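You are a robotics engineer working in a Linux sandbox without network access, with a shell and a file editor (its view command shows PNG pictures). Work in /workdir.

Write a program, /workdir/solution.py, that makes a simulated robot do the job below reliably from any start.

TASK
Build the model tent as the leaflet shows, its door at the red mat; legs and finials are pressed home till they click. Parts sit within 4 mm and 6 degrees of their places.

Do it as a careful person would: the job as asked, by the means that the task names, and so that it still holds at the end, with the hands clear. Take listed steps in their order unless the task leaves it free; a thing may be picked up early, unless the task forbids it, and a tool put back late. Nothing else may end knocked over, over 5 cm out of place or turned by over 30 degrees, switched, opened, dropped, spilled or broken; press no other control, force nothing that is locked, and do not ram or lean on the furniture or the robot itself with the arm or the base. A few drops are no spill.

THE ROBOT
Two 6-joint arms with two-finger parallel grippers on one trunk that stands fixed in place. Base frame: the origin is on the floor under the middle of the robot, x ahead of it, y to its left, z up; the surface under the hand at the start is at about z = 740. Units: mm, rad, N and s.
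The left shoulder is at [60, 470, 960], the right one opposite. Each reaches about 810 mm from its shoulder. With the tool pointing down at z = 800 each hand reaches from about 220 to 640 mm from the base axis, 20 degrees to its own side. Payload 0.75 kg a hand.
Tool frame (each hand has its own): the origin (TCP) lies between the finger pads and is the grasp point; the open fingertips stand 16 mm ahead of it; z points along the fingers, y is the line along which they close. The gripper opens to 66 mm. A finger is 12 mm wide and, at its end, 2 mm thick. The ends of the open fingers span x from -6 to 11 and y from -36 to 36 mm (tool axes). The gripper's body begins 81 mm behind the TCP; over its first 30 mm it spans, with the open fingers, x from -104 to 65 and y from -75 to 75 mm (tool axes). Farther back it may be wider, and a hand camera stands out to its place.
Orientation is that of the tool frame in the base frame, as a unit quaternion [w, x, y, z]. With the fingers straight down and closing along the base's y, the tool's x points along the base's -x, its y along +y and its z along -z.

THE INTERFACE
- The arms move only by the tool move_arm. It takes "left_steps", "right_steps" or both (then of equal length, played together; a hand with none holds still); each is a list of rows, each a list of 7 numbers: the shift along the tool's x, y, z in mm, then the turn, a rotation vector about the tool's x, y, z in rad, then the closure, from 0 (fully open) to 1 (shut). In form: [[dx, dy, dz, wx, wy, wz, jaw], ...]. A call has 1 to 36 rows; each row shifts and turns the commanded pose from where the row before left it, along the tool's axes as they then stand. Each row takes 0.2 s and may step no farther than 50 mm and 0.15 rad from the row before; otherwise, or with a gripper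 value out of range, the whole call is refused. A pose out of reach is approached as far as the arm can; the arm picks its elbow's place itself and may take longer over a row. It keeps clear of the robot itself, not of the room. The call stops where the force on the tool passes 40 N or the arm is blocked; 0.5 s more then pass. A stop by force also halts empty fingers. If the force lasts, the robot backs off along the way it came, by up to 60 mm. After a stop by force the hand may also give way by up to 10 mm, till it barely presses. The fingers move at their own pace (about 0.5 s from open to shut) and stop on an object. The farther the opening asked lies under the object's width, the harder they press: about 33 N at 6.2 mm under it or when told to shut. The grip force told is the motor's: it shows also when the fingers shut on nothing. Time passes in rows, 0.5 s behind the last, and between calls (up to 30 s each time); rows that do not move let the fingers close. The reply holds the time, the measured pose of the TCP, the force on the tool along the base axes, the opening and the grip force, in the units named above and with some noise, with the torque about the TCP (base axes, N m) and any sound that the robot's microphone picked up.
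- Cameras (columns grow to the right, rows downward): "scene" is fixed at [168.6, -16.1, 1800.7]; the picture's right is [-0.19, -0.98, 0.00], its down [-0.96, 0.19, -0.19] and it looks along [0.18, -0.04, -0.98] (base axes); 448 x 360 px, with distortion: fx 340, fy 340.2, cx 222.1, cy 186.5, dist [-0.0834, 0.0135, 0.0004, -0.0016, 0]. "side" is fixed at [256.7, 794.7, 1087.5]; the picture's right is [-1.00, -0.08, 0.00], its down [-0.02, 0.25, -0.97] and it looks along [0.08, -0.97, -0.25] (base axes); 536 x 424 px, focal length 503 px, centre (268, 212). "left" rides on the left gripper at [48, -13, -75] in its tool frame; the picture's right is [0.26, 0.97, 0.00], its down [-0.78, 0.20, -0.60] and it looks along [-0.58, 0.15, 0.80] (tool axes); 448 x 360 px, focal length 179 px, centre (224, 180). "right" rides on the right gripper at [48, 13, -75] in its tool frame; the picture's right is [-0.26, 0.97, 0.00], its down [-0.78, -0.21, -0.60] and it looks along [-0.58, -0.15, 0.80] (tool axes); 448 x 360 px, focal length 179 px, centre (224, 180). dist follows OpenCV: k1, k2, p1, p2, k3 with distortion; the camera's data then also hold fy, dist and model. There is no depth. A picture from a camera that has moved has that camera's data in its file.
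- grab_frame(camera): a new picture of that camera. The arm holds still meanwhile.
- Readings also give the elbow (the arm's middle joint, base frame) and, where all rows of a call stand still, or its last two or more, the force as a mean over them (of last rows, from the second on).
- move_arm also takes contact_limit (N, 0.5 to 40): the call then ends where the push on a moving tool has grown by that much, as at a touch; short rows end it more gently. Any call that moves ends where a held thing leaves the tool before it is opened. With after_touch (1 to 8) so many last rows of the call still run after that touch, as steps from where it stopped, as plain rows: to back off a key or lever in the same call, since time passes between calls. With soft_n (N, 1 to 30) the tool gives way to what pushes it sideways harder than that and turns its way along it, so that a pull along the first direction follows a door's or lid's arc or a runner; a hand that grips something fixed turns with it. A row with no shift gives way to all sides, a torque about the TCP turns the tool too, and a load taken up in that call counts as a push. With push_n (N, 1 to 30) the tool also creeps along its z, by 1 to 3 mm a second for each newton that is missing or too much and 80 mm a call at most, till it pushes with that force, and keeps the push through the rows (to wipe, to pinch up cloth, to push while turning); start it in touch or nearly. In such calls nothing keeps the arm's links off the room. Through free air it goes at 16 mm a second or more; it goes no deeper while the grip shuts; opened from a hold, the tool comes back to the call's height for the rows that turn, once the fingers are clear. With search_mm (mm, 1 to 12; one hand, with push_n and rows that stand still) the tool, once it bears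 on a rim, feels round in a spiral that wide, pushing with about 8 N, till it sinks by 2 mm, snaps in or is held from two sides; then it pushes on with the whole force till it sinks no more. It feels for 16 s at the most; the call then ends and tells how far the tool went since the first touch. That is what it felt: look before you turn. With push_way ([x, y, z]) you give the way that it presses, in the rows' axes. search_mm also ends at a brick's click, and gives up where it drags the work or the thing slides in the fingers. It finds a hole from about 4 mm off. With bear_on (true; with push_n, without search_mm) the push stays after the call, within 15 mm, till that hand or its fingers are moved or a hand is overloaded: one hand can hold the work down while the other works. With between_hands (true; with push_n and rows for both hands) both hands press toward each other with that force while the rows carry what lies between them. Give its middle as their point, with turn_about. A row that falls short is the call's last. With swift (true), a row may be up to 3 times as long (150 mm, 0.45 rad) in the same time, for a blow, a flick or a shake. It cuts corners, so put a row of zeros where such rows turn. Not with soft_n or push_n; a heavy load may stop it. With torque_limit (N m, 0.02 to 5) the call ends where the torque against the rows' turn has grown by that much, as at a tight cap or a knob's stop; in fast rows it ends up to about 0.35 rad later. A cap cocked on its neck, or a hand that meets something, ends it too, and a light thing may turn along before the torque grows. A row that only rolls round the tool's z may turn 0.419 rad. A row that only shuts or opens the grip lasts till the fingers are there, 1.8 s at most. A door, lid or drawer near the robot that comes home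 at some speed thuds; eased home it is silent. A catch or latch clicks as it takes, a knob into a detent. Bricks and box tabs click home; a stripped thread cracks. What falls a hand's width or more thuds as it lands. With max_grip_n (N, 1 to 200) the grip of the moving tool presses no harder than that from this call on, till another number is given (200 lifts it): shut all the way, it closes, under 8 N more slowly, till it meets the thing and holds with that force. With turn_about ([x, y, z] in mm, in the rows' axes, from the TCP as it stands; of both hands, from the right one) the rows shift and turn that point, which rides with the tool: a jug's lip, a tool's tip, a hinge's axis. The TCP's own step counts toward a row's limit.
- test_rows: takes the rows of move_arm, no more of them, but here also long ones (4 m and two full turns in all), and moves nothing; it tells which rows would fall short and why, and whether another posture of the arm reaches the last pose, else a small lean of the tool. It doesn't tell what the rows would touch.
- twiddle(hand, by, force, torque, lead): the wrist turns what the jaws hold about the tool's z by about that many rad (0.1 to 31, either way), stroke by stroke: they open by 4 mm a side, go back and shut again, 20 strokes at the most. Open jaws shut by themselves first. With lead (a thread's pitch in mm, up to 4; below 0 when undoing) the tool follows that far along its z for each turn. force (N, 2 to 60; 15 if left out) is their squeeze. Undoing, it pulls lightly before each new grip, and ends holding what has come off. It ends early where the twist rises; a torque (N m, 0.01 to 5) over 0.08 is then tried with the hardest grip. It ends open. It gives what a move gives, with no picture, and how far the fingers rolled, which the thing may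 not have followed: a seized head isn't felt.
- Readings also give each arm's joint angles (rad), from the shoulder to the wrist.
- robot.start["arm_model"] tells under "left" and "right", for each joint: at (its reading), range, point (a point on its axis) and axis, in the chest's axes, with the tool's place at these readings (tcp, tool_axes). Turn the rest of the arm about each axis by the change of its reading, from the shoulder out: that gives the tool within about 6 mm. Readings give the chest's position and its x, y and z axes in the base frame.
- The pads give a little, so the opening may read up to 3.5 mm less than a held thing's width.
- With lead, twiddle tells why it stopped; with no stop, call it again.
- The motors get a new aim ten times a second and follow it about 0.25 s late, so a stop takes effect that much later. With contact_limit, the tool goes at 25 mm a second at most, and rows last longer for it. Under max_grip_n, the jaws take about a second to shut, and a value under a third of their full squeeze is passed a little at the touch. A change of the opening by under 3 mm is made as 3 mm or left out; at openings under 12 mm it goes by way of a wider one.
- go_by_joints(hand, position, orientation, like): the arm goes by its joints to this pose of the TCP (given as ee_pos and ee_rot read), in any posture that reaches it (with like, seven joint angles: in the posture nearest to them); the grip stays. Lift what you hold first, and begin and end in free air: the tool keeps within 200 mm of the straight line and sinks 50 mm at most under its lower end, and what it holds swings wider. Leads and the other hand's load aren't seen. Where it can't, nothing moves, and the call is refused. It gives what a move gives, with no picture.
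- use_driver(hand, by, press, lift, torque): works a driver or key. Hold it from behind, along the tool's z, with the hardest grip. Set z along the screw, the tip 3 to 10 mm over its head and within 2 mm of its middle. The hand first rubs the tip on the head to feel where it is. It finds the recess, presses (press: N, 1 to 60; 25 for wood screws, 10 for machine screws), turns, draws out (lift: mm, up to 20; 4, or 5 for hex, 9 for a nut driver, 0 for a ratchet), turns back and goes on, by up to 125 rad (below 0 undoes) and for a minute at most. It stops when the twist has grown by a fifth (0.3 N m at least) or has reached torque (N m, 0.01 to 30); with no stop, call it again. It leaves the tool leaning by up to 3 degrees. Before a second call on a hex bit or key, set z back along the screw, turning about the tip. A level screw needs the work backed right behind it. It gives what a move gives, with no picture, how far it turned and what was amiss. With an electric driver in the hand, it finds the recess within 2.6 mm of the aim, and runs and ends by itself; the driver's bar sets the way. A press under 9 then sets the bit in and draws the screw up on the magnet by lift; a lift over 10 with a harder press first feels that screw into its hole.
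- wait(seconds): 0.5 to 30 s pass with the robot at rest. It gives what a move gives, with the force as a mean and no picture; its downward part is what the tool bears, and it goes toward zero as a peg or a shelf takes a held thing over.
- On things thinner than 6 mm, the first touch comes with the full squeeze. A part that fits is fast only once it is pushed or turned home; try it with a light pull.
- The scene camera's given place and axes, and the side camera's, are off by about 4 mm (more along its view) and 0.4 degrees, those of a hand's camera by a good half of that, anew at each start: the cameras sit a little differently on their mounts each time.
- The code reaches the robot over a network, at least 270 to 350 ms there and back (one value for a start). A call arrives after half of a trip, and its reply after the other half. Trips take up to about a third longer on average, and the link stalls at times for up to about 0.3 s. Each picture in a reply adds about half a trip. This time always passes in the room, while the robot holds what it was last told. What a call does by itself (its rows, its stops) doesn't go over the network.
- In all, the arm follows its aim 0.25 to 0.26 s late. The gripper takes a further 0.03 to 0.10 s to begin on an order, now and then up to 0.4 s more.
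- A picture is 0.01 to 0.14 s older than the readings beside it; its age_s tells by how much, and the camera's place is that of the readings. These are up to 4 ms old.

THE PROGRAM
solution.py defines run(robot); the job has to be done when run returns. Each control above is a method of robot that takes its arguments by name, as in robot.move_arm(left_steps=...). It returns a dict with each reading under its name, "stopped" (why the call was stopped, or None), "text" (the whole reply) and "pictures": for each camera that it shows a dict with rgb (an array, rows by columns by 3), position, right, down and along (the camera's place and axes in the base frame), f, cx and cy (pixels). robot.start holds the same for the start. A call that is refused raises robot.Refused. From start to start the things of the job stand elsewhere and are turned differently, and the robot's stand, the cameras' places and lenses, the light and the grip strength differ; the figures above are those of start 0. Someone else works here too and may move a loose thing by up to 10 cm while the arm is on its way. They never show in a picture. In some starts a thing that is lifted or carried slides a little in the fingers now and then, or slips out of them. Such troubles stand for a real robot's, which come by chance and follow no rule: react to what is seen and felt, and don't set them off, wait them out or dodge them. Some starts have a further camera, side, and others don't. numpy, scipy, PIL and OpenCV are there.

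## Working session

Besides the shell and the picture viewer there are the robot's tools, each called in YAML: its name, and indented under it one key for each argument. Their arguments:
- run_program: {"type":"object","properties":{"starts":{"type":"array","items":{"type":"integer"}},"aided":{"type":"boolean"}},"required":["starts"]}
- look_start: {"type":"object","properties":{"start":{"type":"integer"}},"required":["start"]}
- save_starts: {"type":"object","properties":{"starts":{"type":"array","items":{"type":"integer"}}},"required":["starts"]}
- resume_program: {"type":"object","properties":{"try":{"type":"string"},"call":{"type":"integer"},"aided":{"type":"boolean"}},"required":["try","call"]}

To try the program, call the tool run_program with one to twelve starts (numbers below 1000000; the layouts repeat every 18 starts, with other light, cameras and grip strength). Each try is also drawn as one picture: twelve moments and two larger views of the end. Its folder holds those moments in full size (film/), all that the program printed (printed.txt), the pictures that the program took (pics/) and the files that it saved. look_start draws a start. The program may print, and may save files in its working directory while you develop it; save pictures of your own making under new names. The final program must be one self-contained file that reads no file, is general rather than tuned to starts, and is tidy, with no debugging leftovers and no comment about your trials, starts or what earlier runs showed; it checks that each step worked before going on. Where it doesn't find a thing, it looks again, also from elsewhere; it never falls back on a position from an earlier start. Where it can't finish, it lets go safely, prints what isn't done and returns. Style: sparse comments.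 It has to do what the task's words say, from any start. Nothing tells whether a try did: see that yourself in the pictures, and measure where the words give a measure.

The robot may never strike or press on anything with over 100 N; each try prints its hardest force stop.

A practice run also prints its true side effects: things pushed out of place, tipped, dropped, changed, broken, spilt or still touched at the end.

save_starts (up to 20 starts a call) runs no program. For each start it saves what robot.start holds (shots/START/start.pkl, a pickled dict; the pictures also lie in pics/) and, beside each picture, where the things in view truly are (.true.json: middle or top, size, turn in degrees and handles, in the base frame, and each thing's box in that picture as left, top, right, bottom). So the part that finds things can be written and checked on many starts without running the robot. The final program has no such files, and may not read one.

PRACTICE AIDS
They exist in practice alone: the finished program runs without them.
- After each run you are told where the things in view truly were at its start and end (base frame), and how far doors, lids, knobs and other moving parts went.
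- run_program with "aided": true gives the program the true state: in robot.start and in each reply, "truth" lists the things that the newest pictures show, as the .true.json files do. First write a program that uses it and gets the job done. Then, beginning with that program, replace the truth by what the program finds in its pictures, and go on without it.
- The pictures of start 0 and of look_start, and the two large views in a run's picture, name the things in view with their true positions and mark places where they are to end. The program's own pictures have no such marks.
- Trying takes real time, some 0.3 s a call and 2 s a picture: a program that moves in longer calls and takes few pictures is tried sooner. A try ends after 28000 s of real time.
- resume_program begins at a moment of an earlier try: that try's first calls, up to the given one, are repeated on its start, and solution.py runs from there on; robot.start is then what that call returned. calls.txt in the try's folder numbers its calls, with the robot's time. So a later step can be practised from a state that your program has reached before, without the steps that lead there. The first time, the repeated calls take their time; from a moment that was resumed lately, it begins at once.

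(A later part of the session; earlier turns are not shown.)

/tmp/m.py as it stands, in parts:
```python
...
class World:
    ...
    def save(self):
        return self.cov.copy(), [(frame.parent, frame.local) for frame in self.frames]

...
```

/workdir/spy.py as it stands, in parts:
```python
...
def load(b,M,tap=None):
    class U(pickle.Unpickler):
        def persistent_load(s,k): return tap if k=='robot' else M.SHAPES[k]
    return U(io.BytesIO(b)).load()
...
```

View /workdir/runs/025_start204/film.png

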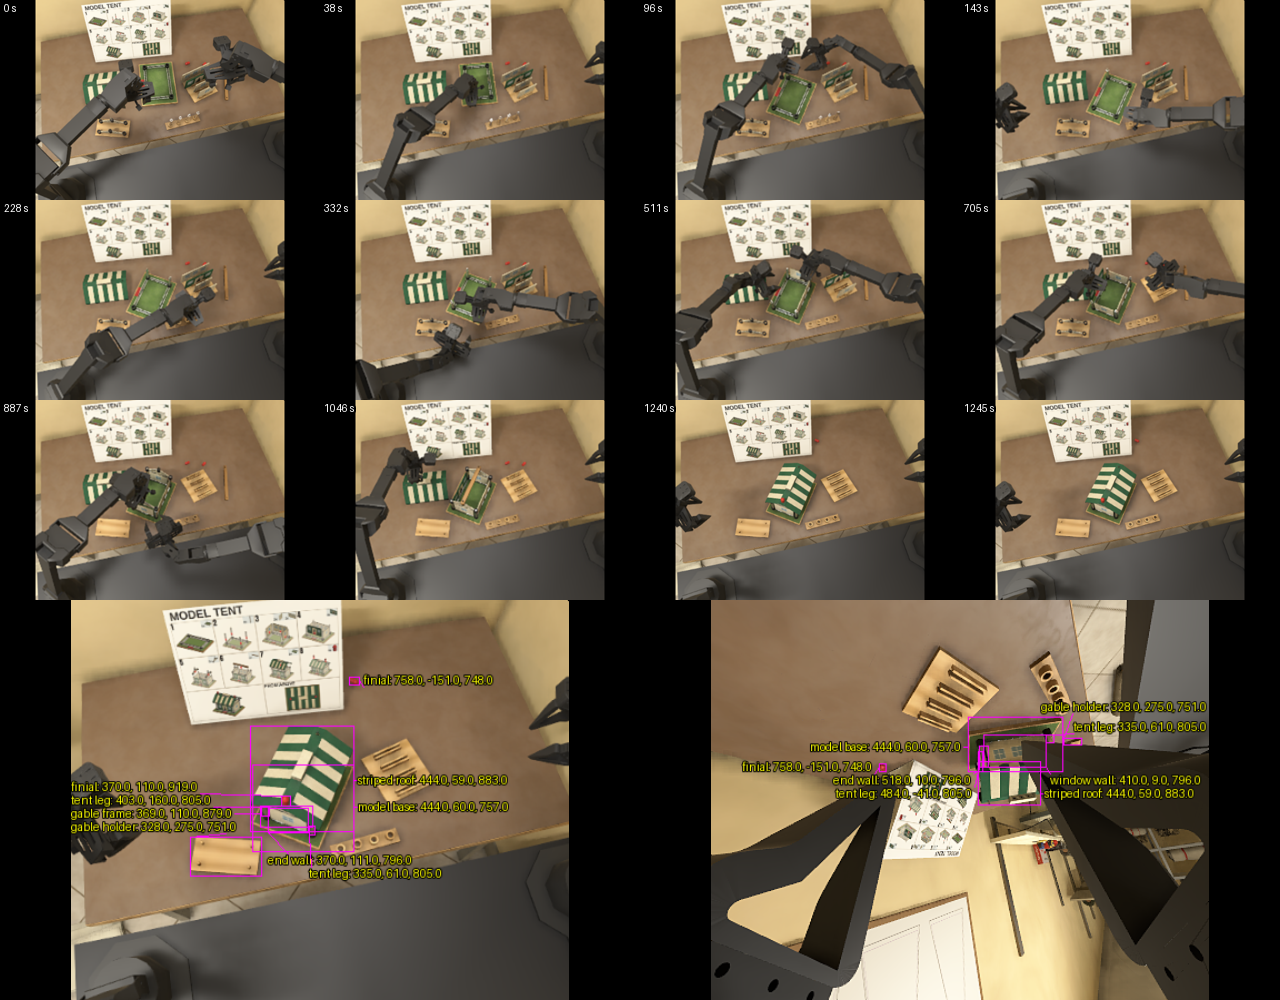

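```bash
cd /workdir && python - <<'E'
from PIL import Image, ImageDraw
import json
names=['551_right','554_right','556_right','558_right','561_right','567_right','569_right','572_scene']
W=Image.new('RGB',(448*4,360*2))
for i,n in enumerate(names):
    im=Image.open(f'runs/025_start204/pics/{n}.png').convert('RGB')
    j=json.load(open(f'runs/025_start204/pics/{n}.json'))
    ImageDraw.Draw(im).text((4,4),n+' '+str([round(v) for v in j.get('position',[0,0,0])]),fill=(255,255,0))
    W.paste(im,(448*(i%4),360*(i//4)))
W.save('/tmp/m204.png')
print(j)
E
cat src/j_hand.py
```

```text
{'position': [27.0, 125.7, 1753.1], 'right': [-0.2101, -0.9777, 0.0], 'down': [-0.9111, 0.1958, -0.3626], 'along': [0.3545, -0.0762, -0.932], 'f': 387.4, 'cx': 222.1, 'cy': 186.5, 'fy': 387.5, 'dist': [-0.0834, 0.0135, 0.0004, -0.0016, 0], 'model': 'radial', 'age_s': 0.111}
from i_plan import *
# ---------------------------------------------------------------- handling

# Shifts in mm and turns in degrees that are tried, one after another, on a part that doesn't go in.
NUDGES = [(0, 0, 0), (0, 0, 0), (1.3, 0, 0), (-1.3, 0, 0), (0, 1.3, 0), (0, -1.3, 0), (0, 0, 1.2), (0, 0, -1.2)]
ROUND_NUDGES = NUDGES[:6] + [(2.8 * np.cos(a), 2.8 * np.sin(a), 0) for a in np.array([1, 5, 3, 7, 0, 4, 2, 6]) * np.pi / 4]


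class Handler(Planner):
    def confirm(self, body, views):
        """Calls for a wider look, once, if close pictures don't show a body where it should be."""
        if self.missing(body, views) and body not in self.doubted:
            self.doubted.add(body)
            if body in self.fallen and body.parent is None:
                body.lose()
            raise Setback(f'the {body.kind} is not where it was')

    def grasp(self, arm, body, kind, grip):
        """Closes the fingers on a body, correcting the way by sight."""
        in_air = body.parent in self.arms

        def goal(back):
            return body.T @ grip @ pose(-UP * back) if in_air else shifted(body.T @ grip, UP * back)

        def check():
            views = self.look(arm)
            if body.parent is None and not kind.faces and not self.track(body, views[0], 24):
                self.track(body, views[0])
            self.confirm(body if in_air or body.parent is None else body.parent, views)
            off = untwist(inv(planned) @ goal(0))
            if norm(off[:3]) > 25 or norm(off[3:]) > 20 * DEG or spare(arm.side, goal(0)) < 2:
                raise Moved(f'the {body.kind} has moved')

        planned, arm.jaw = goal(0), 1 - kind.gap / WIDE_OPEN
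        self.swing(arm, self.gate(arm, goal(55 if in_air else 45)))
        check()
        for back, enough in ((40, 6), (22, 2.5), (0, 1.4)):
            for attempt in range(3):
                miss = apply(inv(goal(back)) @ arm.T, PINCH) - PINCH
                if norm(miss * [0.7, 1, 0.5]) < enough * (1 + 0.4 * (attempt == 2)):
                    break
                if attempt and not back:
                    arm.line(goal(12))
                arm.line(goal(back))
                if arm.stopped or (attempt and not back and (arm.T - goal(0))[2, 3] > 5):
                    arm.shunned.append(planned)
                    raise Setback('the hand met something')
                if attempt == 0:
                    check()
        if arm.force[2] > 12:
            arm.ease_off()
        arm.open_to(0)
        if not max(kind.width - 3.2, 1.3) < arm.opening < kind.width + 2:
            arm.shunned.append(planned)
            complaint = f'the fingers closed to {arm.opening:.0f} mm on the {body.kind}'
            if arm.opening < 1.3 and body.kind in KINDS and not in_air:
                body.lose()
            arm.open_to(arm.opening + 16)
            raise Setback(complaint)
        self.doubted.clear()

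    def attach(self, arm, part):
        """Closed fingers centre a part and turn it parallel to their pads."""
        local = inv(arm.T) @ part.T
        normal, axis = local[:3, 1] * np.sign(local[1, 1]), local[:3, 2]
        across = np.cross(NORTH, axis)
        turn = np.cross(normal, NORTH) if KINDS[part.kind].faces else across / norm(across) * np.arcsin(axis[1])
        local = pose(PINCH, rot(turn)) @ pose(-PINCH) @ local
        local[1, 3] = 0
        part.reset(arm, arm.T @ local, spread(0, 0))
        part.loosen(self.play(part))
        arm.held = part

    def let_go(self, arm, guess):
        part, arm.held = arm.held, None
        part.reset(*guess)
        arm.open_to(KINDS[part.kind].gap)

    def pick(self, arm, part, grip):
        stand = part.parent
        self.park(self.other(arm))
        self.homes.setdefault(part, [(stand, part.local)] if stand else [])
        self.grasp(arm, part, KINDS[part.kind], grip)
        self.origins[part] = stand, part.local
        self.attach(arm, part)
        if stand:
            stand.loosen(stand.level((1, 1, 0), (0, 0, 0.5)))
        arm.line(shifted(arm.T, UP * 35))
        self.look(arm)

    def hand_over(self, giver, passing):
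        part, taker = giver.held, self.other(giver)
        self.park(taker)
        self.swing(giver, passing.T @ inv(part.local))
        self.grasp(taker, part, KINDS[part.kind], passing.grip)
        self.attach(taker, part)
        giver.held = None
        giver.open_to(KINDS[part.kind].gap)
        giver.line(giver.T @ BACKED)
        self.park(giver)
        self.look(taker)

    def lay_down(self, arm, T):
        part = arm.held
        self.park(self.other(arm))
        self.swing(arm, self.gate(arm, shifted(T @ inv(part.local), UP * 30)))
        self.look(arm)
        arm.line(T @ inv(part.local), speed=4, free=False)
        self.let_go(arm, self.on_table(part, T, 3))
        self.rise(arm)
        self.look(arm)

    def haul(self, stand, pull):
        arm = pull.arm
        self.park(self.other(arm))
        self.grasp(arm, stand, pull.kind, pull.grip)
        grip = inv(stand.T) @ arm.T
        arm.line(*(pull.poses[1:] @ grip), speed=4, free=False)
        arm.ease_off()
        T = arm.T @ inv(grip)
        stand.reset(*self.on_table(stand, flat(*T[:2, 3], TABLE, yaw_of(T)), 6))
        arm.open_to(pull.kind.gap)
        self.rise(arm)
        self.track(stand, self.look(arm)[0], 60)

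    def seat(self, arm, stand, slot):
        """Sets the held part into its place on a stand, with the other hand looking on, and tells whether it sits."""
        part, watcher = arm.held, self.other(arm)
        kind = KINDS[part.kind]
        places = slot @ kind.turns
        costs = rate(arm, kind, stand.T @ places @ inv(part.local), self.relief(margin=2), kind.entry + 14, 0)
        place = nudged = places[costs.argmin()]

        def goal(height):
            return shifted(stand.T @ nudged @ inv(part.local), UP * height)

        def check():
            self.confirm(stand, self.look(watcher, arm))
            if norm((goal(0) - arm.T)[:2, 3]) > 60 or spare(arm.side, goal(kind.entry + 5)) < 0:
                raise Moved(f'the {stand.kind} has moved')

        self.park(watcher)
        self.swing(arm, self.gate(arm, goal(kind.entry + 20)))
        self.watch(watcher, apply(stand.T @ place, kind.keys.mean(0) + UP * 15), [goal(kind.entry + 14), goal(0)])
        arm.heard = watcher.heard = ''
        for x, y, yaw in ROUND_NUDGES if len(kind.turns) > 2 else NUDGES:
            nudged = place @ flat(x, y, 0, yaw * DEG)
            self.line_up(arm, goal, check)
            if self.lower(arm, goal):
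                break
            if arm.stopped:
                raise Setback(f'the {part.kind} met something hard')
            arm.line(goal(kind.entry + 14))
            part.loosen(self.play(part))
            stand.loosen(stand.level((0.5, 0.5, 0), (0, 0, 0.2)))
        else:
            return False
        clicks = kind.top and stand is self.base
        T, seated = goal(0), (stand, stand.T @ place, spread((0.7, 0.7, 1), 0.7))
        try:
            self.press(arm, T, stand.T @ place, (11, 14, 17, 20) if clicks else (4,))
            self.let_go(arm, seated)
        except Slipped:
            if not self.clicked():
                raise
            part.reset(*seated)
        clicked = self.clicked()
        stand.loosen(stand.level((0.7, 0.7, 0), (0, 0, 0.3)))
        self.rise(arm)
        views = self.look(watcher, arm)
        self.world.weigh(views, part, [(stand, part.T, spread(3, 4))])
        self.doubted.clear()
        if self.missing(part, views) and not clicked:
            part.lose()
            return False
        upright = norm(apply(part.local, kind.keys) - apply(place, kind.keys)).max() < 3.5 and part.local[2, 2] > 0.996
        if clicks and not clicked and upright:
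            clicked = self.press_top(arm, part, T[:3, :3])
        return clicked if clicks else upright

    def line_up(self, arm, goal, check):
        """Brings the held part over its place, in short steps that sink, since the joints stick least that way."""
        part = arm.held
        kind = KINDS[part.kind]
        check()
        if norm((goal(0) - arm.T)[:2, 3]) > 20:
            self.swing(arm, self.gate(arm, goal(kind.entry + 20)))
            check()
        for step, height in enumerate((14, 10, 6, 3, 12, 7, 3)):
            arm.line(goal(kind.entry + height), speed=4)
            if step in (0, 4):
                check()
            miss = apply(part.T, kind.keys) - apply(goal(0) @ part.local, kind.keys)
            if step and norm(miss[:, :2]).max() < (0.8 if height > 3 else 1.2):
                break

    @staticmethod
    def lower(arm, goal):
        """Lets the held part down in stages, and tells whether it went in."""
        entry = KINDS[arm.held.kind].entry
        for height in np.linspace(entry - 5, 0, int(entry / 7) + 1):
            arm.line(goal(height), speed=3, free=False)
            if arm.stopped or (arm.T - goal(height))[2, 3] > (4.5 if height else 6):
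                return False
        return True

    def press(self, arm, T, place, forces):
        """Presses down harder and harder until there is a click or the fingers slide, then eases off."""
        for force in forces:
            if self.clicked() or arm.stopped or (T - arm.T)[2, 3] > 3:
                break
            arm.push(T, place[:3, 3], -UP * force)
        arm.ease_off()
        return self.clicked()

    def clicked(self):
        return any('snap' in arm.heard for arm in self.arms)

    def press_top(self, arm, part, R):
        """Presses a part home with the shut fingertips, where it would slide between them."""
        tip = np.array([3.2 - np.clip(15 * R[2, 0], -4.5, 4.5), 0, 15.2])

        def goal(height):
            return pose(apply(part.T, UP * KINDS[part.kind].top) + UP * height, R) @ pose(-tip)

        for _ in range(3):
            arm.line(goal(16))
            arm.open_to(0)
            for height in (11, 7, 3):
                self.look(self.other(arm), arm)
                arm.line(goal(height), speed=4)
            arm.line(goal(0), speed=3, free=False)
            clicked = self.press(arm, goal(0), part.T, (14, 20, 26, 32))
            arm.line(goal(16))
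            if clicked:
                break
        arm.open_to(KINDS[part.kind].gap)
        return clicked
```

View /tmp/m204.png

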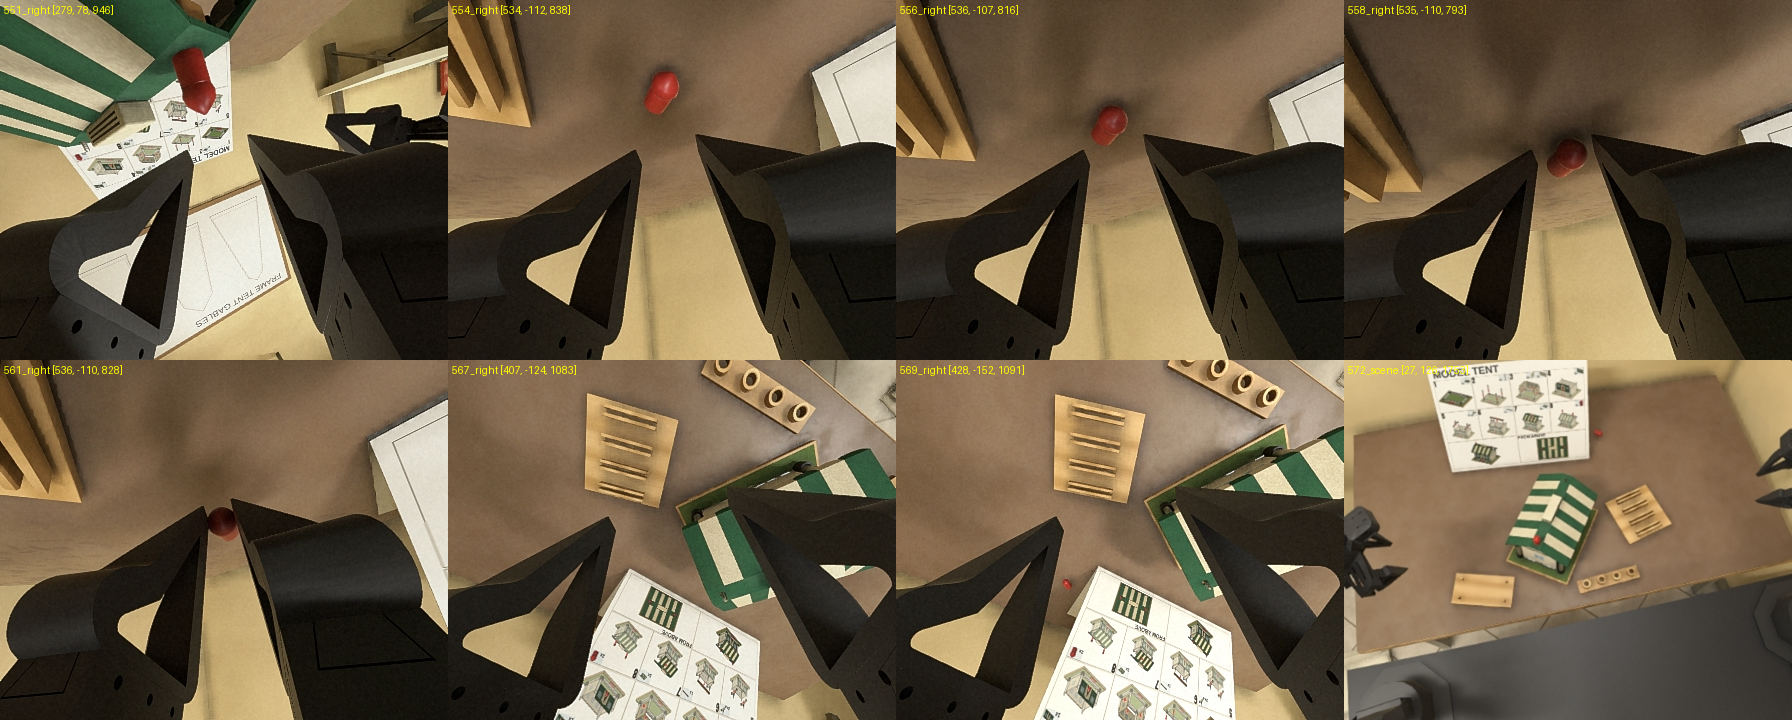

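```bash
cd /workdir && grep -c "left the fingers" runs/02[035]_*/printed.txt | grep -v ":0"; grep -l "left the fingers" runs/*/printed.txt; cat src/g_kit.py; cat src/f_arm.py
```

```text
runs/020_start103/printed.txt:1
runs/025_start204/printed.txt:1
runs/018_start39/printed.txt
runs/018_start42/printed.txt
runs/019_start64/printed.txt
runs/020_start103/printed.txt
runs/021_start105/printed.txt
runs/021_start118/printed.txt
runs/021_start127/printed.txt
runs/021_start128/printed.txt
runs/021_start129/printed.txt
runs/021_start130/printed.txt
runs/021_start131/printed.txt
runs/021_start132/printed.txt
runs/021_start133/printed.txt
runs/021_start134/printed.txt
runs/021_start135/printed.txt
runs/021_start138/printed.txt
runs/022_start128/printed.txt
runs/022_start131/printed.txt
runs/022_start139/printed.txt
runs/022_start140/printed.txt
runs/022_start141/printed.txt
runs/022_start142/printed.txt
runs/022_start143/printed.txt
runs/022_start144/printed.txt
runs/022_start145/printed.txt
runs/022_start146/printed.txt
runs/025_start204/printed.txt
from f_arm import *
# ---------------------------------------------------------------- the kit

ON_SIDE = pose(R=about_y(90 * DEG))
# How parts are laid on the bare table, and how else they may come to lie when they fall.
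RESTING = {'finial': pose(UP * 8.15, about_y(85 * DEG)) @ pose(-UP * 13.5), 'ridge pole': pose(), 'roof': pose(),
           'gable frame': pose(), 'leg': pose((-50, 0, 6)) @ ON_SIDE}
FLAT_WALL = pose((-41, 0, 2)) @ ON_SIDE @ flat(0, 0, 0, np.pi / 2)
FALLEN = {'finial': pose(), 'ridge pole': pose((0, 6, 8), rot(EAST * np.pi / 2)),
          'gable frame': pose((-30, 0, 8.7)) @ ON_SIDE,
          'end wall': FLAT_WALL, 'door wall': FLAT_WALL, 'window wall': FLAT_WALL}
WALLS = ('end wall', 'end wall', 'door wall', 'window wall')
# What stands on the table, the largest first, and what it holds.
STOCK = [('leaflet', []), ('base', []), ('roof', []),
         ('wall holder', [(kind, flat(0, y, 10)) for kind, y in zip(WALLS, WALL_PLACES)]),
         ('gable holder', [('gable frame', flat(0, 25.5 * s, 10, np.pi / 2)) for s in BOTH]),
         ('leg holder', [('leg', flat(x, 0, 10)) for x in LEG_PLACES]),
         ('ridge pole', []), ('finial', []), ('finial', [])]


class Slot(namedtuple('Slot', 'kind x y z yaw', defaults=[0])):
    """A part's place on the base, whose mat lies toward -y."""

    @property
    def T(self):
        return flat(*self[1:])


STEPS = [[Slot('leg', 90 * a, 60 * b, 15) for a in BOTH for b in BOTH],
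         [Slot('end wall', 90 * a, 0, 15, np.pi / 2) for a in BOTH] + [Slot('window wall', 0, 60, 15)],
         [Slot('door wall', 0, -60, 15)],
         [Slot('gable frame', 90 * a, 0, 101) for a in BOTH],
         [Slot('ridge pole', 0, 0, 150.6)],
         [Slot('roof', 0, 0, 104.5)],
         [Slot('finial', 90 * a, 0, 165) for a in BOTH]]


def grip_at(point, azimuth, tilt, flip=1):
    """The tool pinching a point, leaning so that its camera is below it, or above it when flipped."""
    a = about_z(azimuth)
    return tool_pose(point, a[:, 1] * flip, a @ [np.sin(tilt), 0, -np.cos(tilt)]) @ pose(-PINCH)


class Kind:
    """How a kind of part is held: its width there, how deep it goes in, and the points that must meet."""

    def __init__(self, width, entry, height, keys, offsets=(0,), azimuths=(0,), tilts=range(-10, 56, 5), flips=(1,),
                 turns=2, faces=False, top=None, shallow=0, usual=(0, 15, 30), wobble=0.4, lying=None, lean=0):
        self.width, self.entry, self.keys, self.faces = width, entry, np.array(keys, float), faces
        # A part that clicks can also be pressed on its top, at this height.
        self.top, self.wobble = top, wobble
        styles = np.array(box(offsets, (height,), azimuths, tilts, flips), float)
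        self.costs = (styles[:, 0] / 60) ** 2 + ((styles[:, 2] - np.mean(azimuths)) / 70) ** 2
        # A part that has fallen over is taken at this height along it.
        if lying:
            more = box((0,), (lying,), (0,), range(45, 106, 10), BOTH)
            styles, self.costs = np.vstack([styles, more]), np.r_[self.costs, np.full(len(more), 2)]
        self.turns = flat(0, 0, 0, np.arange(turns) * 2 * np.pi / turns)
        self.grips = np.array([grip_at((x, 0, z), az * DEG, tilt * DEG, flip) @ pose(-UP * shallow)
                               for x, z, az, tilt, flip in styles])
        self.handy = self.costs < 1.5
        usual = self.handy & np.isin(styles[:, 3], usual) & (styles[:, 4] == 1)
        self.usual = self.around(self.grips[usual]).reshape(-1, 4, 4)
        self.gap, self.height, self.leans = width + 16, height, np.arange(-lean, lean + 1, 6) * DEG
        self.skin = hand_skin(self.gap)
        if entry:
            self.skin = np.unique(np.vstack([self.skin, hand_skin(width)]), axis=0)

    def around(self, grips):
        """Each grip in every turn that the part's symmetry allows."""
        return self.turns @ grips[:, None]


LONG_WALL = Kind(4, 20, 74, [(-78, 0, 0), (78, 0, 0)], range(-60, 61, 20), faces=True, lean=6)
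KINDS = {
    'leg': Kind(12, 20, 74, [(0, 0, 0)], turns=24, top=100, wobble=1.4, lying=74),
    'end wall': Kind(4, 20, 74, [(-48, 0, 0), (48, 0, 0)], range(-30, 31, 15), faces=True, lean=6),
    'window wall': LONG_WALL,
    'door wall': LONG_WALL,
    'gable frame': Kind(16, 14, 43, [(0, -60, 0), (0, 60, 0)], azimuths=range(45, 136, 15),
                        usual=(20, 40), wobble=1.4, lying=50),
    'ridge pole': Kind(16, 27.5, 10, [(-90, 0, 0), (90, 0, 0)], (-80, -50, -25, 0, 25, 50, 80), faces=True, lean=12),
    'roof': Kind(24, 15, 70, [(-90, 0, 59), (90, 0, 59)], range(-15, 16, 15), faces=True),
    'finial': Kind(17, 13, 16, [(0, 0, 0)], tilts=range(30, 141, 5), flips=BOTH, turns=24, top=26.5, shallow=2,
                   usual=(60,), wobble=4),
}
RAIL = Kind(12, 0, 10.5, [(0, 0, 0)], faces=True)
from e_world import *
# ---------------------------------------------------------------- arms

WIDE_OPEN = 66.0
# The part of the fingers that holds, in the tool's frame.
PINCH = np.array([3.0, 0, 8])
# How far the aim must lead each joint before it moves back or forth, and what the shoulder's load adds to that.
STICKING = np.array([[-2, -20, -13, -3, -3.5, -2], [2, 3, 0, 3, 3.5, 2]]) / 1000
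LOADED = np.array([[0, -36, 0, 0, 0, 0], [0, -10, 0, 0, 0, 0]]) / 1000
STIFFNESS = np.array([100, 270, 330, 30, 100, 25]) * 1000.0


class Joints(Frame):
    """The flange as the joints place it; the errors are their offsets and the shoulder's sag."""

    def __init__(self, world, side):
        self.side, self.q = side, np.zeros(6)
        super().__init__(world, None, np.zeros(7), np.diag(np.array([1, 1, 1.2, 2, 2, 2, 0.6]) * DEG) ** 2)

    @staticmethod
    def effects(q):
        out = (UPPER_ARM * np.sin(q[1] + CRANK) + FOREARM * np.sin(q[1] + q[2])) / 500 - 0.8
        return np.c_[np.eye(6), [0, out, 0, 0, 0, 0]]

    def error(self, q):
        return self.effects(q) @ self.local

    @property
    def T(self):
        return chain(self.side, self.q + self.error(self.q))[0]

    def twists(self):
        J = np.zeros((6, len(self.world.cov)))
        J[:, self.at] = chain(self.side, self.q + self.error(self.q))[1] @ self.effects(self.q)
        return J

    def correct(self, change):
        self.local = self.local + change[self.at]


class Arm(Frame):
    """A hand with its camera; its own error is what the joints' offsets leave unexplained."""

    PLAY = spread(0.8, 0.2)

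    def __init__(self, world, robot, side):
        self.robot, self.side, self.joints = robot, side, Joints(world, side)
        super().__init__(world, self.joints, pose(), self.PLAY)
        world.arms[side] = self
        self.signs = np.array([-1, 1, 1, -1, 1, -1]) if side == 'left' else np.ones(6)
        self.fingers = [Frame(world, self, pose(), spread(0.1, 0.05), kind) for kind in ('finger-', 'finger+')]
        self.learned, self.jaw, self.held, self.heard, self.stopped = np.zeros((2, 6)), 0.0, None, '', False
        self.shunned = []
        self.read(robot.start)
        self.aim, self.aim_known = chain(side, self.q)[0], False
        self.mount = inv(self.aim) @ camera_pose(robot.start['pictures'][side])
        self.camera = Frame(world, self, self.mount, spread((2.2, 2.2, 3.5), 0.3))

    @property
    def q(self):
        return self.joints.q

    def read(self, reply):
        """Takes in the readings; the joint angles are refined by the finer places of tool and elbow."""
        def value(name):
            return np.array(reply[f'{self.side}_{name}'], float)

        q = np.delete(value('joint angles'), 2) * self.signs
        T, twists, (_, fore) = chain(self.side, q)
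        tool, elbow = (twists[:3] + np.cross(twists[3:].T, F[:3, 3]).T for F in (T, fore))
        J = np.vstack([tool * 8, elbow * [4, 4, 0, 0, 0, 0], np.eye(6) * 1500])
        off = np.r_[(value('ee_pos') - T[:3, 3]) * 8, (value('elbow') - fore[:3, 3]) * 4, np.zeros(6)]
        self.arrive(q + np.linalg.lstsq(J, off, rcond=None)[0])
        self.opening, self.force = float(value('opening')), value('contact_force')
        for finger, s in zip(self.fingers, BOTH):
            finger.local = pose(NORTH * s * self.opening / 2)

    def arrive(self, q):
        kept = np.exp(-0.01 - abs(q - self.q).sum() / 0.8)
        self.joints.q, self.local = q, twist(untwist(self.local) * kept)
        self.world.cov[self.at] *= kept
        self.world.cov[:, self.at] *= kept
        self.loosen(self.PLAY * (1 - kept ** 2))

    def picture(self):
        reply = self.robot.grab_frame(camera=self.side)
        view, self.heard = View(reply['pictures'][self.side], self.camera), self.heard + reply.get('text', '')
        self.arrive(joints_for(self.side, view.T @ inv(self.mount))[0])
        return view

    def bulk(self, q=None):
        T, _, links = chain(self.side, (self.q if q is None else q) + self.joints.error(self.q))
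        return [(SHAPES['palm'], T), (SHAPES['camera'], T)] + [(SHAPES['link'], link) for link in links]

    def whole(self, q, load=True):
        """The arm in a posture, with its fingers and what they hold."""
        parts = self.bulk(q)
        return parts + [(body.shape, parts[0][1] @ body.local) for body in self.fingers + [self.held] * load if body]

    def solve(self, T):
        """The joint readings at which the hand truly has the pose T."""
        q = joints_for(self.side, T @ inv(self.local))[0]
        return q - self.joints.error(q)

    def dislike(self, poses):
        """A cost for being like the poses at which something has gone wrong."""
        return sum(1.5 * np.exp(-(((poses - T)[..., :3, :] / [0.3, 0.3, 0.3, 50]) ** 2).sum((-1, -2)))
                   for T in self.shunned)

    def jump(self, q):
        """Lets the robot go to a posture by itself, which also makes its aim known again."""
        T = chain(self.side, q)[0]
        self.stopped = False
        try:
            reply = self.robot.go_by_joints(
                hand=self.side, position=T[:3, 3].tolist(), like=np.insert(q * self.signs, 2, 0).tolist(),
                orientation=np.roll(Rotation.from_matrix(T[:3, :3]).as_quat(), 1).tolist())
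        except self.robot.Refused:
            return
        self.aim, self.aim_known, self.learned = T, True, self.learned / 2
        self.heed(reply)

    def heed(self, reply):
        """Takes in the reply to a move, and notices a stop or a part that either hand has lost."""
        self.read(reply)
        self.heard += reply['text']
        emptied = [arm for arm in self.world.arms.values() if arm.held and reply[f'{arm.side}_opening'] < 1.3]
        if emptied or reply['stopped'] or re.search(r'short by (?!0\.0 mm)', reply['text']):
            self.aim, self.aim_known, self.stopped = chain(self.side, self.q)[0], False, True
        for arm in emptied:
            part, arm.held = arm.held, None
            part.lose()
            raise Slipped(f'the {part.kind} has left the fingers')

    def send(self, aims):
        """Plays commanded poses."""
        rows, self.stopped = [], False
        for T in aims:
            d = untwist(inv(self.aim) @ T)
            n = int(max(norm(d[:3]) / 48, norm(d[3:]) / 0.145)) + 1
            steps = [self.aim @ twist(d * k / n) for k in range(n + 1)]
            rows += [[*untwist(inv(a) @ b).tolist(), self.jaw] for a, b in zip(steps, steps[1:])]
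            self.aim = T
        for first in range(0, len(rows), 36):
            self.heed(self.robot.move_arm(**{self.side + '_steps': rows[first:first + 36]}))
            if self.stopped:
                break

    def sticking(self, q):
        return STICKING + LOADED * np.sin(q[1] + CRANK) + self.learned

    def aim_for(self, q):
        """The commanded pose for joint angles; a straighter elbow than the arm allows is shared out."""
        short = max(LOWEST[2] - 0.02 - q[2], 0)
        return chain(self.side, q + short * np.array([0, -0.5, 1, 0, -0.5, 0]))[0]

    def follow(self, path, free=True):
        """Leads the joints along a path, each as far ahead as it takes to overcome its friction."""
        path = np.array([self.q] + list(path))
        lead = np.clip(joints_for(self.side, self.aim)[0] - self.q, *self.sticking(self.q))
        way, aims = np.zeros(6), []
        for k in range(1, len(path)):
            ahead = path[min(k + 1, len(path) - 1)] - path[max(min(k - 1, len(path) - 3), 0)]
            way, (back, forth) = np.where(abs(ahead) > 0.0005, np.sign(ahead), way), self.sticking(path[k])
            lead = np.where(way > 0, forth, np.where(way < 0, back, lead))
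            aims += [self.aim_for(q + lead) for q in path[k - (k == 1):k + 1]]
        self.send(aims + aims[-1:] * 2)
        if free and not self.stopped:
            miss = np.clip(path[-1] - self.q, -0.012, 0.012) * abs(way)
            middle, half = self.learned.mean(0) + 0.35 * miss, (self.learned[1] - self.learned[0]) / 2 + 0.12 * miss * way
            self.learned = np.clip(middle, -0.03, 0.03) + np.outer(BOTH, np.clip(half, -0.002, 0.008))

    def line(self, *corners, speed=5.0, free=True):
        path = []
        for start, end in zip((self.T,) + corners, corners):
            d = untwist(inv(start) @ end)
            n = int(max(norm(d[:3]), 200 * norm(d[3:])) / speed) + 1
            path += [self.solve(start @ twist(d * k / n)) for k in range(1, n + 1)]
        self.follow(path, free)

    def push(self, T, point, force):
        """Aims beyond the pose T so that a force bears on a point, without the hand turning."""
        q = self.solve(T)
        bend = chain(self.side, q)[1].T @ np.r_[force, np.cross(point, force)] / STIFFNESS
        goal = q + bend + np.where(bend > 0, *self.sticking(q)[::-1])
        start = joints_for(self.side, self.aim)[0]
        self.send([self.aim_for(start + (goal - start) * t) for t in (0.25, 0.5, 0.75, 1, 1, 1)])

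    def ease_off(self):
        """Takes the aim back to where the hand is, so that it won't spring when it lets go."""
        self.send([self.aim_for(self.q + self.sticking(self.q).mean(0))] * 2)

    def open_to(self, width):
        self.jaw = float(np.clip(1 - width / WIDE_OPEN, 0, 1))
        self.send([self.aim] * 3)
```

```bash
cd /workdir && python - <<'E'
from PIL import Image, ImageDraw
import json,glob,os
import numpy as np
tiles=[]
for d in sorted(glob.glob('runs/025_start*')):
    fs=sorted(glob.glob(d+'/pics/*_left.png')+glob.glob(d+'/pics/*_right.png'))
    last=-99
    for f in fs[-70:]:
        im=np.array(Image.open(f).convert('RGB')).astype(float)
        j=json.load(open(f[:-4]+'.json'))
        c=im[130:200,195:255]
        red=((c[...,0]>1.9*c[...,1])&(c[...,0]>1.9*c[...,2])&(c[...,0]>40)).sum()
        n=int(os.path.basename(f)[:3])
        if red>250 and j['position'][2]<900:
            tiles.append((d[-3:],n,f,j))
sel=[]
for i,t in enumerate(tiles):
    if i+1==len(tiles) or tiles[i+1][0]!=t[0] or tiles[i+1][1]-t[1]>6: sel.append(t)
print(len(sel))
W=Image.new('RGB',(240*7,240*((len(sel)+6)//7)))
for i,(s,n,f,j) in enumerate(sel):
    im=Image.open(f).convert('RGB').crop((184,120,264,200)).resize((240,240),Image.LANCZOS)
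    im=Image.fromarray((255*(np.array(im)/255.)**0.6).astype('uint8'))
    ImageDraw.Draw(im).text((4,4),f'{s} {n} z{j["position"][2]:.0f} a{j["along"][2]:.2f}',fill=(255,255,0))
    W.paste(im,(240*(i%7),240*(i//7)))
W.save('/tmp/fg.png')
E
```

```text
33
```

View /tmp/fg.png

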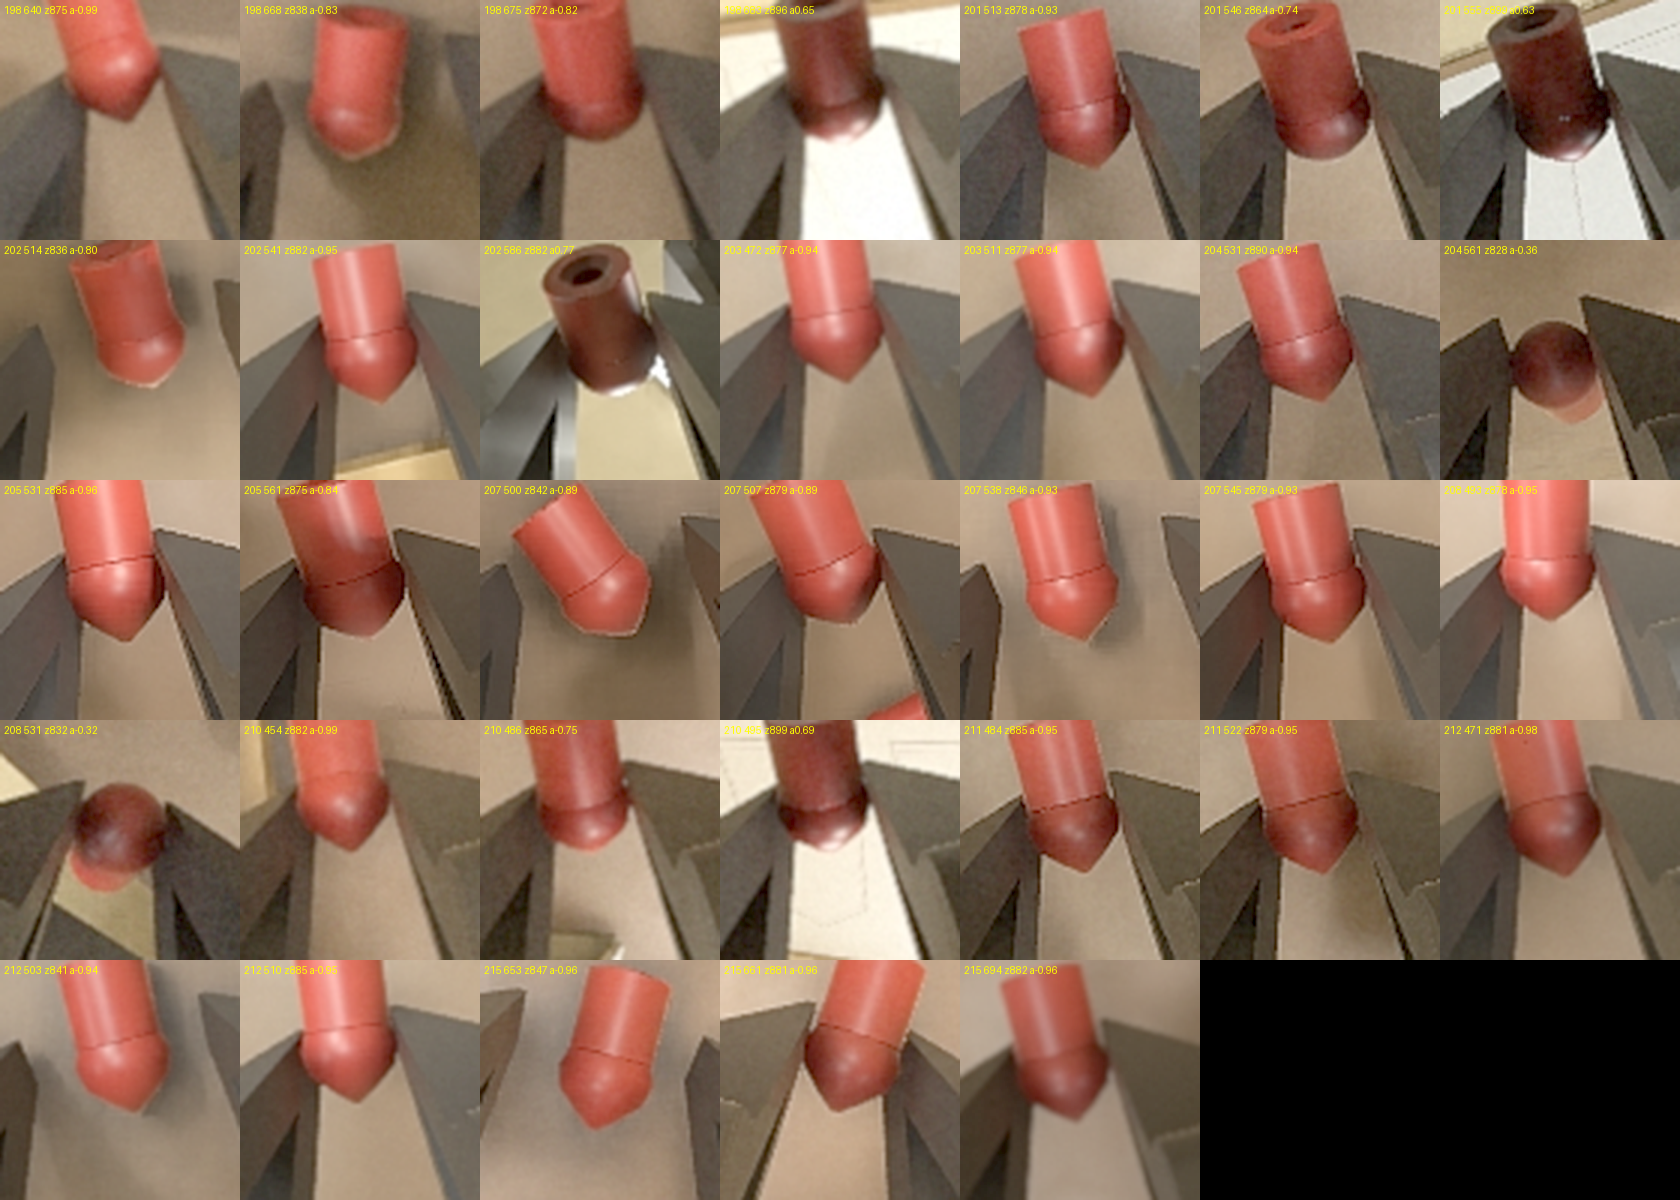

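```bash
cd /workdir && for r in 018_start42 018_start39 019_start64 020_start103; do echo "== $r"; grep -n -B14 -A6 "left the fingers" runs/$r/printed.txt | cut -c1-210; done; for r in runs/*_start{6,24,42,114,132,186,204}; do echo "== $r"; grep -E "Setback|built|Not in" $r/printed.txt | cut -c1-160; done; cat src/i_plan.py
```

```text
== 018_start42
1-Setback: the finial has moved
2:Setback: the finial has left the fingers
3-dir/spy.py", line 94, in g
4-    try: return f(site,*a,**k)
5-                ~^^^^^^^^^^^^^
6-  File "/workdir/src/k_build.py", line 118, in recover
7-    raise RuntimeError('dropped')
8-RuntimeError: dropped
== 018_start39
1:Setback: the roof has left the fingers
2-dir/spy.py", line 94, in g
3-    try: return f(site,*a,**k)
4-                ~^^^^^^^^^^^^^
5-  File "/workdir/src/k_build.py", line 118, in recover
6-    raise RuntimeError('dropped')
7-RuntimeError: dropped
== 019_start64
1:Setback: the ridge pole has left the fingers
2-Setback: the finial has moved
3-Setback: the finial has moved
4-The tent is built.
5-calls 508 time 1196.5 real 1692 cpu 62
== 020_start103
1:Setback: the ridge pole has left the fingers
2-The tent is built.
== runs/*_start6
== runs/012_start24
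== runs/018_start42
Setback: the finial has moved
Setback: the finial has left the fingers
== runs/020_start114
The tent is built.
== runs/021_start132
Setback: the end wall does not reach its place in this grip
Setback: the end wall does not reach its place in this grip
Setback: the ridge pole has left the fingers
Setback: the arm was stopped on its way
Setback: the finial has left the fingers
Setback: the finial has left the fingers
Setback: the arm was stopped on its way
The tent is built.
== runs/023_start186
Setback: the finial does not go in
The tent is built.
== runs/024_start186
Setback: the finial has moved
Setback: the finial has moved
The tent is built.
== runs/025_start204
Setback: the finial has left the fingers
Setback: no grip serves for the finial
Setback: no grip serves for the finial
Setback: no grip serves for the finial
Setback: no grip serves for the finial
Not in place: finial
from h_site import *
# ---------------------------------------------------------------- planning

Plan = namedtuple('Plan', 'cost arm part grip onward', defaults=[None] * 4)
Passing, Resting = namedtuple('Passing', 'T grip'), namedtuple('Resting', 'T')
Pull = namedtuple('Pull', 'arm kind grip poses')
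NO_PLAN = Plan(np.inf)
SPOTS = flat(*np.array(box(range(240, 601, 40), range(-400, 401, 40), (TABLE,), np.arange(12) * 30 * DEG)).T)
MEETINGS = flat(*np.array(box((260, 320, 380, 440), (-90, 0, 90), (800, 850, 900, 950), np.arange(24) * 15 * DEG)).T)
PULLS = np.array(box(range(-160, 41, 10), range(-120, 121, 20), np.arange(-90, 91, 15) * DEG))
SKEWS = np.array([0, -20, 20, -40, 40]) * DEG
BACKED = pose(-UP * 55)
BULGE = np.array(box((-104, -70, -30), (0,), (-84, -112, -140)))
# The gripper's body with the room that it should have, being placed less exactly than the fingertips.
LEEWAY = Shape([(box(37, 83, (-110, -74)), 'robot'), (box((-111, -30), 32, (-147, -77)), 'robot'),
                (box((30, 72), 43, (-127, -68)), 'robot')]).skin(12)


def rate(arm, kind, poses, relief, lift, least=9):
    """The cost of each tool pose; infinite where it is out of reach or the hand would hit something."""
    room = np.minimum(spare(arm.side, poses), spare(arm.side, shifted(poses, UP * lift)) + 4)
    down, clear = -poses[..., 2, :3], np.full(room.shape, -99.0)
    usable = (room > least) & (abs(down[..., 1]) < 0.25)
    clear[usable] = relief.clearance(poses[usable], kind.skin)
    cost = (8 / np.maximum(room, 1) + 1.5 * (1 - down[..., 2]) + 2 * np.maximum(-down[..., 0] - 0.1, 0) ** 2
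            + 10 * down[..., 1] ** 2 + 0.5 / np.maximum(clear + 2, 1))
    cost[clear > -1] += 0.8 * (relief.clearance(poses[clear > -1], LEEWAY) < 0)
    return np.where(clear > -1, cost + arm.dislike(poses), np.inf)


def cheapest(plans):
    return min(plans, key=lambda plan: plan.cost, default=NO_PLAN)


def ease(poses, needs):
    """For each pose of a stand, the room for the worst served set of grips: by any arm, and by the wanted arms."""
    room = [{side: spare(side, shifted(poses[:, None] @ grips, UP * 30)).max(1) for side in SHOULDER} for grips, _ in needs]
    return (np.min([np.max(list(each.values()), 0) for each in room], 0),
            np.min([np.max([each[side] for side in sides], 0) for each, (_, sides) in zip(room, needs)], 0))


class Planner(Site):
    def on_top(self, pts, margin):
        """Whether sets of points keep that far from where the table may end."""
        return ((pts[..., 0] > max(self.front + margin, 215)) & (pts[..., 1] < 450)).all(-1)

    def placing(self, arm, slot, grips, relief, least=9):
        """For each grip and each turn of the part, the cost of setting it in its place."""
        kind = KINDS[slot.kind]
        return rate(arm, kind, self.base.T @ slot.T @ kind.around(grips), relief, kind.entry + 14, least)

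    @staticmethod
    def taking(arm, kind, T, relief):
        """The grips on a part at T with their costs, also skewed or leaning ones that closing fingers make square."""
        grips = kind.around(kind.grips)
        costs = np.zeros(grips.shape[:2]) + kind.costs[:, None]
        if T[2, 2] < 0.5 and len(kind.turns) > 2:
            level = abs((T @ grips[0])[:, 2, 1]).argsort()[:2]
            middle = pose(apply(T, UP * (kind.height - 4)))
            skews = inv(T) @ middle @ flat(0, 0, 0, SKEWS) @ inv(middle) @ T
            grips = np.concatenate([skew @ grips[:, level] for skew in skews], 1)
            costs = np.concatenate([costs[:, level] + 3 * skew ** 2 for skew in SKEWS], 1)
        else:
            leans = [pose(UP * abs(lean) * kind.gap / 2, rot(EAST * lean)) for lean in kind.leans]
            grips = np.concatenate([lean @ grips for lean in leans], 1)
            costs = np.concatenate([costs + 50 * lean ** 2 for lean in kind.leans], 1)
        return grips, costs + rate(arm, kind, T @ grips, relief, 35)

    def offers(self, parts, more=(), margin=4):
        """The grips that each arm has on each part, with their costs."""
        for part in parts:
            if part.parent in self.arms:
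                yield part.parent, part, inv(part.local)[None, None], np.zeros((1, 1))
                continue
            relief = self.relief([part], margin, more)
            for arm in self.arms:
                yield arm, part, *self.taking(arm, KINDS[part.kind], part.T, relief)

    def tent(self):
        """The shapes that will stand on the base when it is done, each set a little outward to every side."""
        return [(SHAPES[slot.kind], self.base.T @ flat(x, y, 0) @ slot.T)
                for step in STEPS[3:6] for slot in step for x, y in box(4, 4)]

    def plan(self, slot, offers, rest=False):
        """The best way to get a part to a place: in one grip, from hand to hand, or by laying it down in between."""
        kind, plans = KINDS[slot.kind], []
        relief = self.relief([part for _, part, _, _ in offers if part.parent is self.base])
        onward = {arm: self.placing(arm, slot, kind.grips, relief).min(1) for arm in self.arms}
        for arm, part, grips, costs in () if rest else offers:
            if arm.held is part:
                total = costs + self.placing(arm, slot, grips[0], self.relief(margin=2), 3).min()
            else:
                total = costs + onward[arm][:, None]
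            plans.append(Plan(total.min(), arm, part, grips.reshape(-1, 4, 4)[total.argmin()]))
        for arm, part, grips, costs in offers if cheapest(plans).cost > 5 else ():
            usable = np.isfinite(costs)
            if usable.any() and kind.faces and not rest:
                plans.append(self.passing(arm, part, grips[usable], costs[usable], onward[self.other(arm)]))
            lays = part.kind in RESTING and (part.kind != 'leg' or part in self.fallen)
            if usable.any() and lays and cheapest(plans).cost > 5:
                plans.append(self.resting(arm, part, grips[usable][costs[usable].argmin()], costs.min(), onward))
        return cheapest(plans)

    def passing(self, giver, part, firsts, costs, onward):
        """The cheapest pair of grips in which the hands, facing each other, have room to pass a part on."""
        kind, taker, slack = KINDS[part.kind], self.other(giver), 4 * (giver.held is part)
        seconds = kind.around(kind.grips).reshape(-1, 4, 4)
        total = costs[:, None] + np.repeat(onward + kind.costs, len(kind.turns))
        ahead = (seconds[:, 0, 3] - firsts[:, None, 0, 3]) * firsts[:, None, 1, 1]
        total[(firsts[:, None, 1, 1] * seconds[:, 1, 1] > 0) | (ahead < 25 - slack)] = np.inf
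        i, j = np.nonzero(np.isfinite(total))
        bulges = SHAPES['palm'].distance(apply(inv(firsts)[i] @ seconds[j], BULGE)).min(1)
        total[i, j] += np.where(bulges < 12 - slack, np.inf, 0)
        relief = self.relief([part], 15)
        places = MEETINGS[relief.clearance(MEETINGS, part.shape.skin(12)) > 35]
        for k in np.argsort(total, None)[:min(np.isfinite(total).sum(), 3000)]:
            first, second = firsts[k // len(seconds)], seconds[k % len(seconds)]
            if least_distance(apply(inv(first) @ second, kind.skin), hand_parts(kind.gap)) < 12 - slack:
                continue
            room = np.min([spare(arm.side, places @ grip @ back) for arm, grip in ((giver, first), (taker, second))
                           for back in (pose(), BACKED)], 0)
            order = np.argsort(places[:, 2, 3] / 20 - np.minimum(room, 60))
            for T in places[order[:min((room > 25 - 2 * slack).sum(), 8)]]:
                if (relief.clearance(np.array([T @ first, T @ second]), kind.skin).min() > 25 - slack
                        and self.apart(taker, [taker.solve(T @ second)], [giver.solve(T @ first)], False) > 10 - slack):
                    return Plan(total.flat[k] + 2, giver, part, first, Passing(T, second))
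        return NO_PLAN

    def resting(self, arm, part, grip, cost, onward):
        """The best free spot on the table from which a part can then be placed in one grip."""
        kind, relief, pts = KINDS[part.kind], self.relief([part], more=self.tent()), part.shape.skin(12)
        spots = SPOTS @ RESTING[part.kind]
        spots = spots[(self.relief([part], 35).clearance(spots, pts) > -2) & self.on_top(apply(spots, pts), 10)
                      & (spare(arm.side, spots @ grip) > 30)]
        room = np.zeros(len(spots))
        for taker, ahead in onward.items():
            grips = kind.around(kind.grips[ahead < ahead.min() + 1.5])[:, ::len(kind.turns) // 2].reshape(-1, 4, 4)
            room = np.maximum(room, spare(taker.side, spots[:, None] @ grips).max(1, initial=0))
        spots, plans = spots[room > 40], []
        for T in spots[np.argsort(norm(spots[:, :2, 3] - part.T[:2, 3]))[:60]]:
            down = rate(arm, kind, (T @ grip)[None], relief, 35)[0]
            again = min((self.taking(taker, kind, T, relief)[1] + ahead[:, None]).min()
                        for taker, ahead in onward.items())
            plans.append(Plan(cost + down + again + 1, arm, part, grip, Resting(T)))
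        return cheapest(plans)

    def hauling(self, stand, needs, handles, limit):
        """The move of a stand over the table that best brings some sets of grips into reach, if any helps."""
        pulls = PULLS[norm(PULLS * [1, 1, 120]) <= limit]
        steps = np.linspace(0, 1, 7)[:, None, None] * pulls + [*stand.T[:2, 3], yaw_of(stand.T)]
        poses, pts = flat(steps[..., 0], steps[..., 1], TABLE, steps[..., 2]), stand.shape.skin(12)
        pts = pts[pts[:, 2] < 5]
        narrow, wide, roomy = (self.relief(stand.family(), margin) for margin in (4, 14, 40))
        free = ((narrow.clearance(poses[1:], pts).min(0) > -1) & (wide.clearance(poses[-1], pts) > -1)
                & self.on_top(apply(poses[-1], pts), -5))
        pulls, poses = pulls[free], poses[:, free]
        if not free.any():
            return None
        anyhow, directly = ease(np.vstack([stand.T[None], poses[-1]]), needs)
        worth = np.minimum(anyhow, 20) + 0.4 * (np.minimum(anyhow, 50) + np.clip(directly, -20, 30))
        gains = worth[1:] - worth[0] - norm(pulls * [1, 1, 120]) / 15 - 4 * (roomy.clearance(poses[-1], pts) < -1)
        holds = []
        for kind, local, without in handles:
            grips, relief = local @ kind.around(kind.grips).reshape(-1, 4, 4), self.relief(without)
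            for arm in self.arms:
                costs = rate(arm, kind, stand.T @ grips, relief, 35)
                holds += [(costs[k], arm, kind, grips[k]) for k in costs.argsort()[:12] if np.isfinite(costs[k])]
        holds.sort(key=lambda hold: hold[0])
        for k in np.argsort(-gains)[:min((gains > 4).sum(), 60)]:
            for _, arm, kind, grip in holds:
                hands = poses[:, k] @ grip
                # A wall would slide along its slot.
                slides = kind.width < 5 and abs(pulls[k, :2] @ hands[0, :2, 1]) < 0.6 * norm(pulls[k, :2])
                if not slides and np.isfinite(rate(arm, kind, hands, narrow, 35)).all():
                    return Pull(arm, kind, grip, poses[:, k])
        return Nonegrep: runs/*_start6/printed.txt: No such file or directory
```

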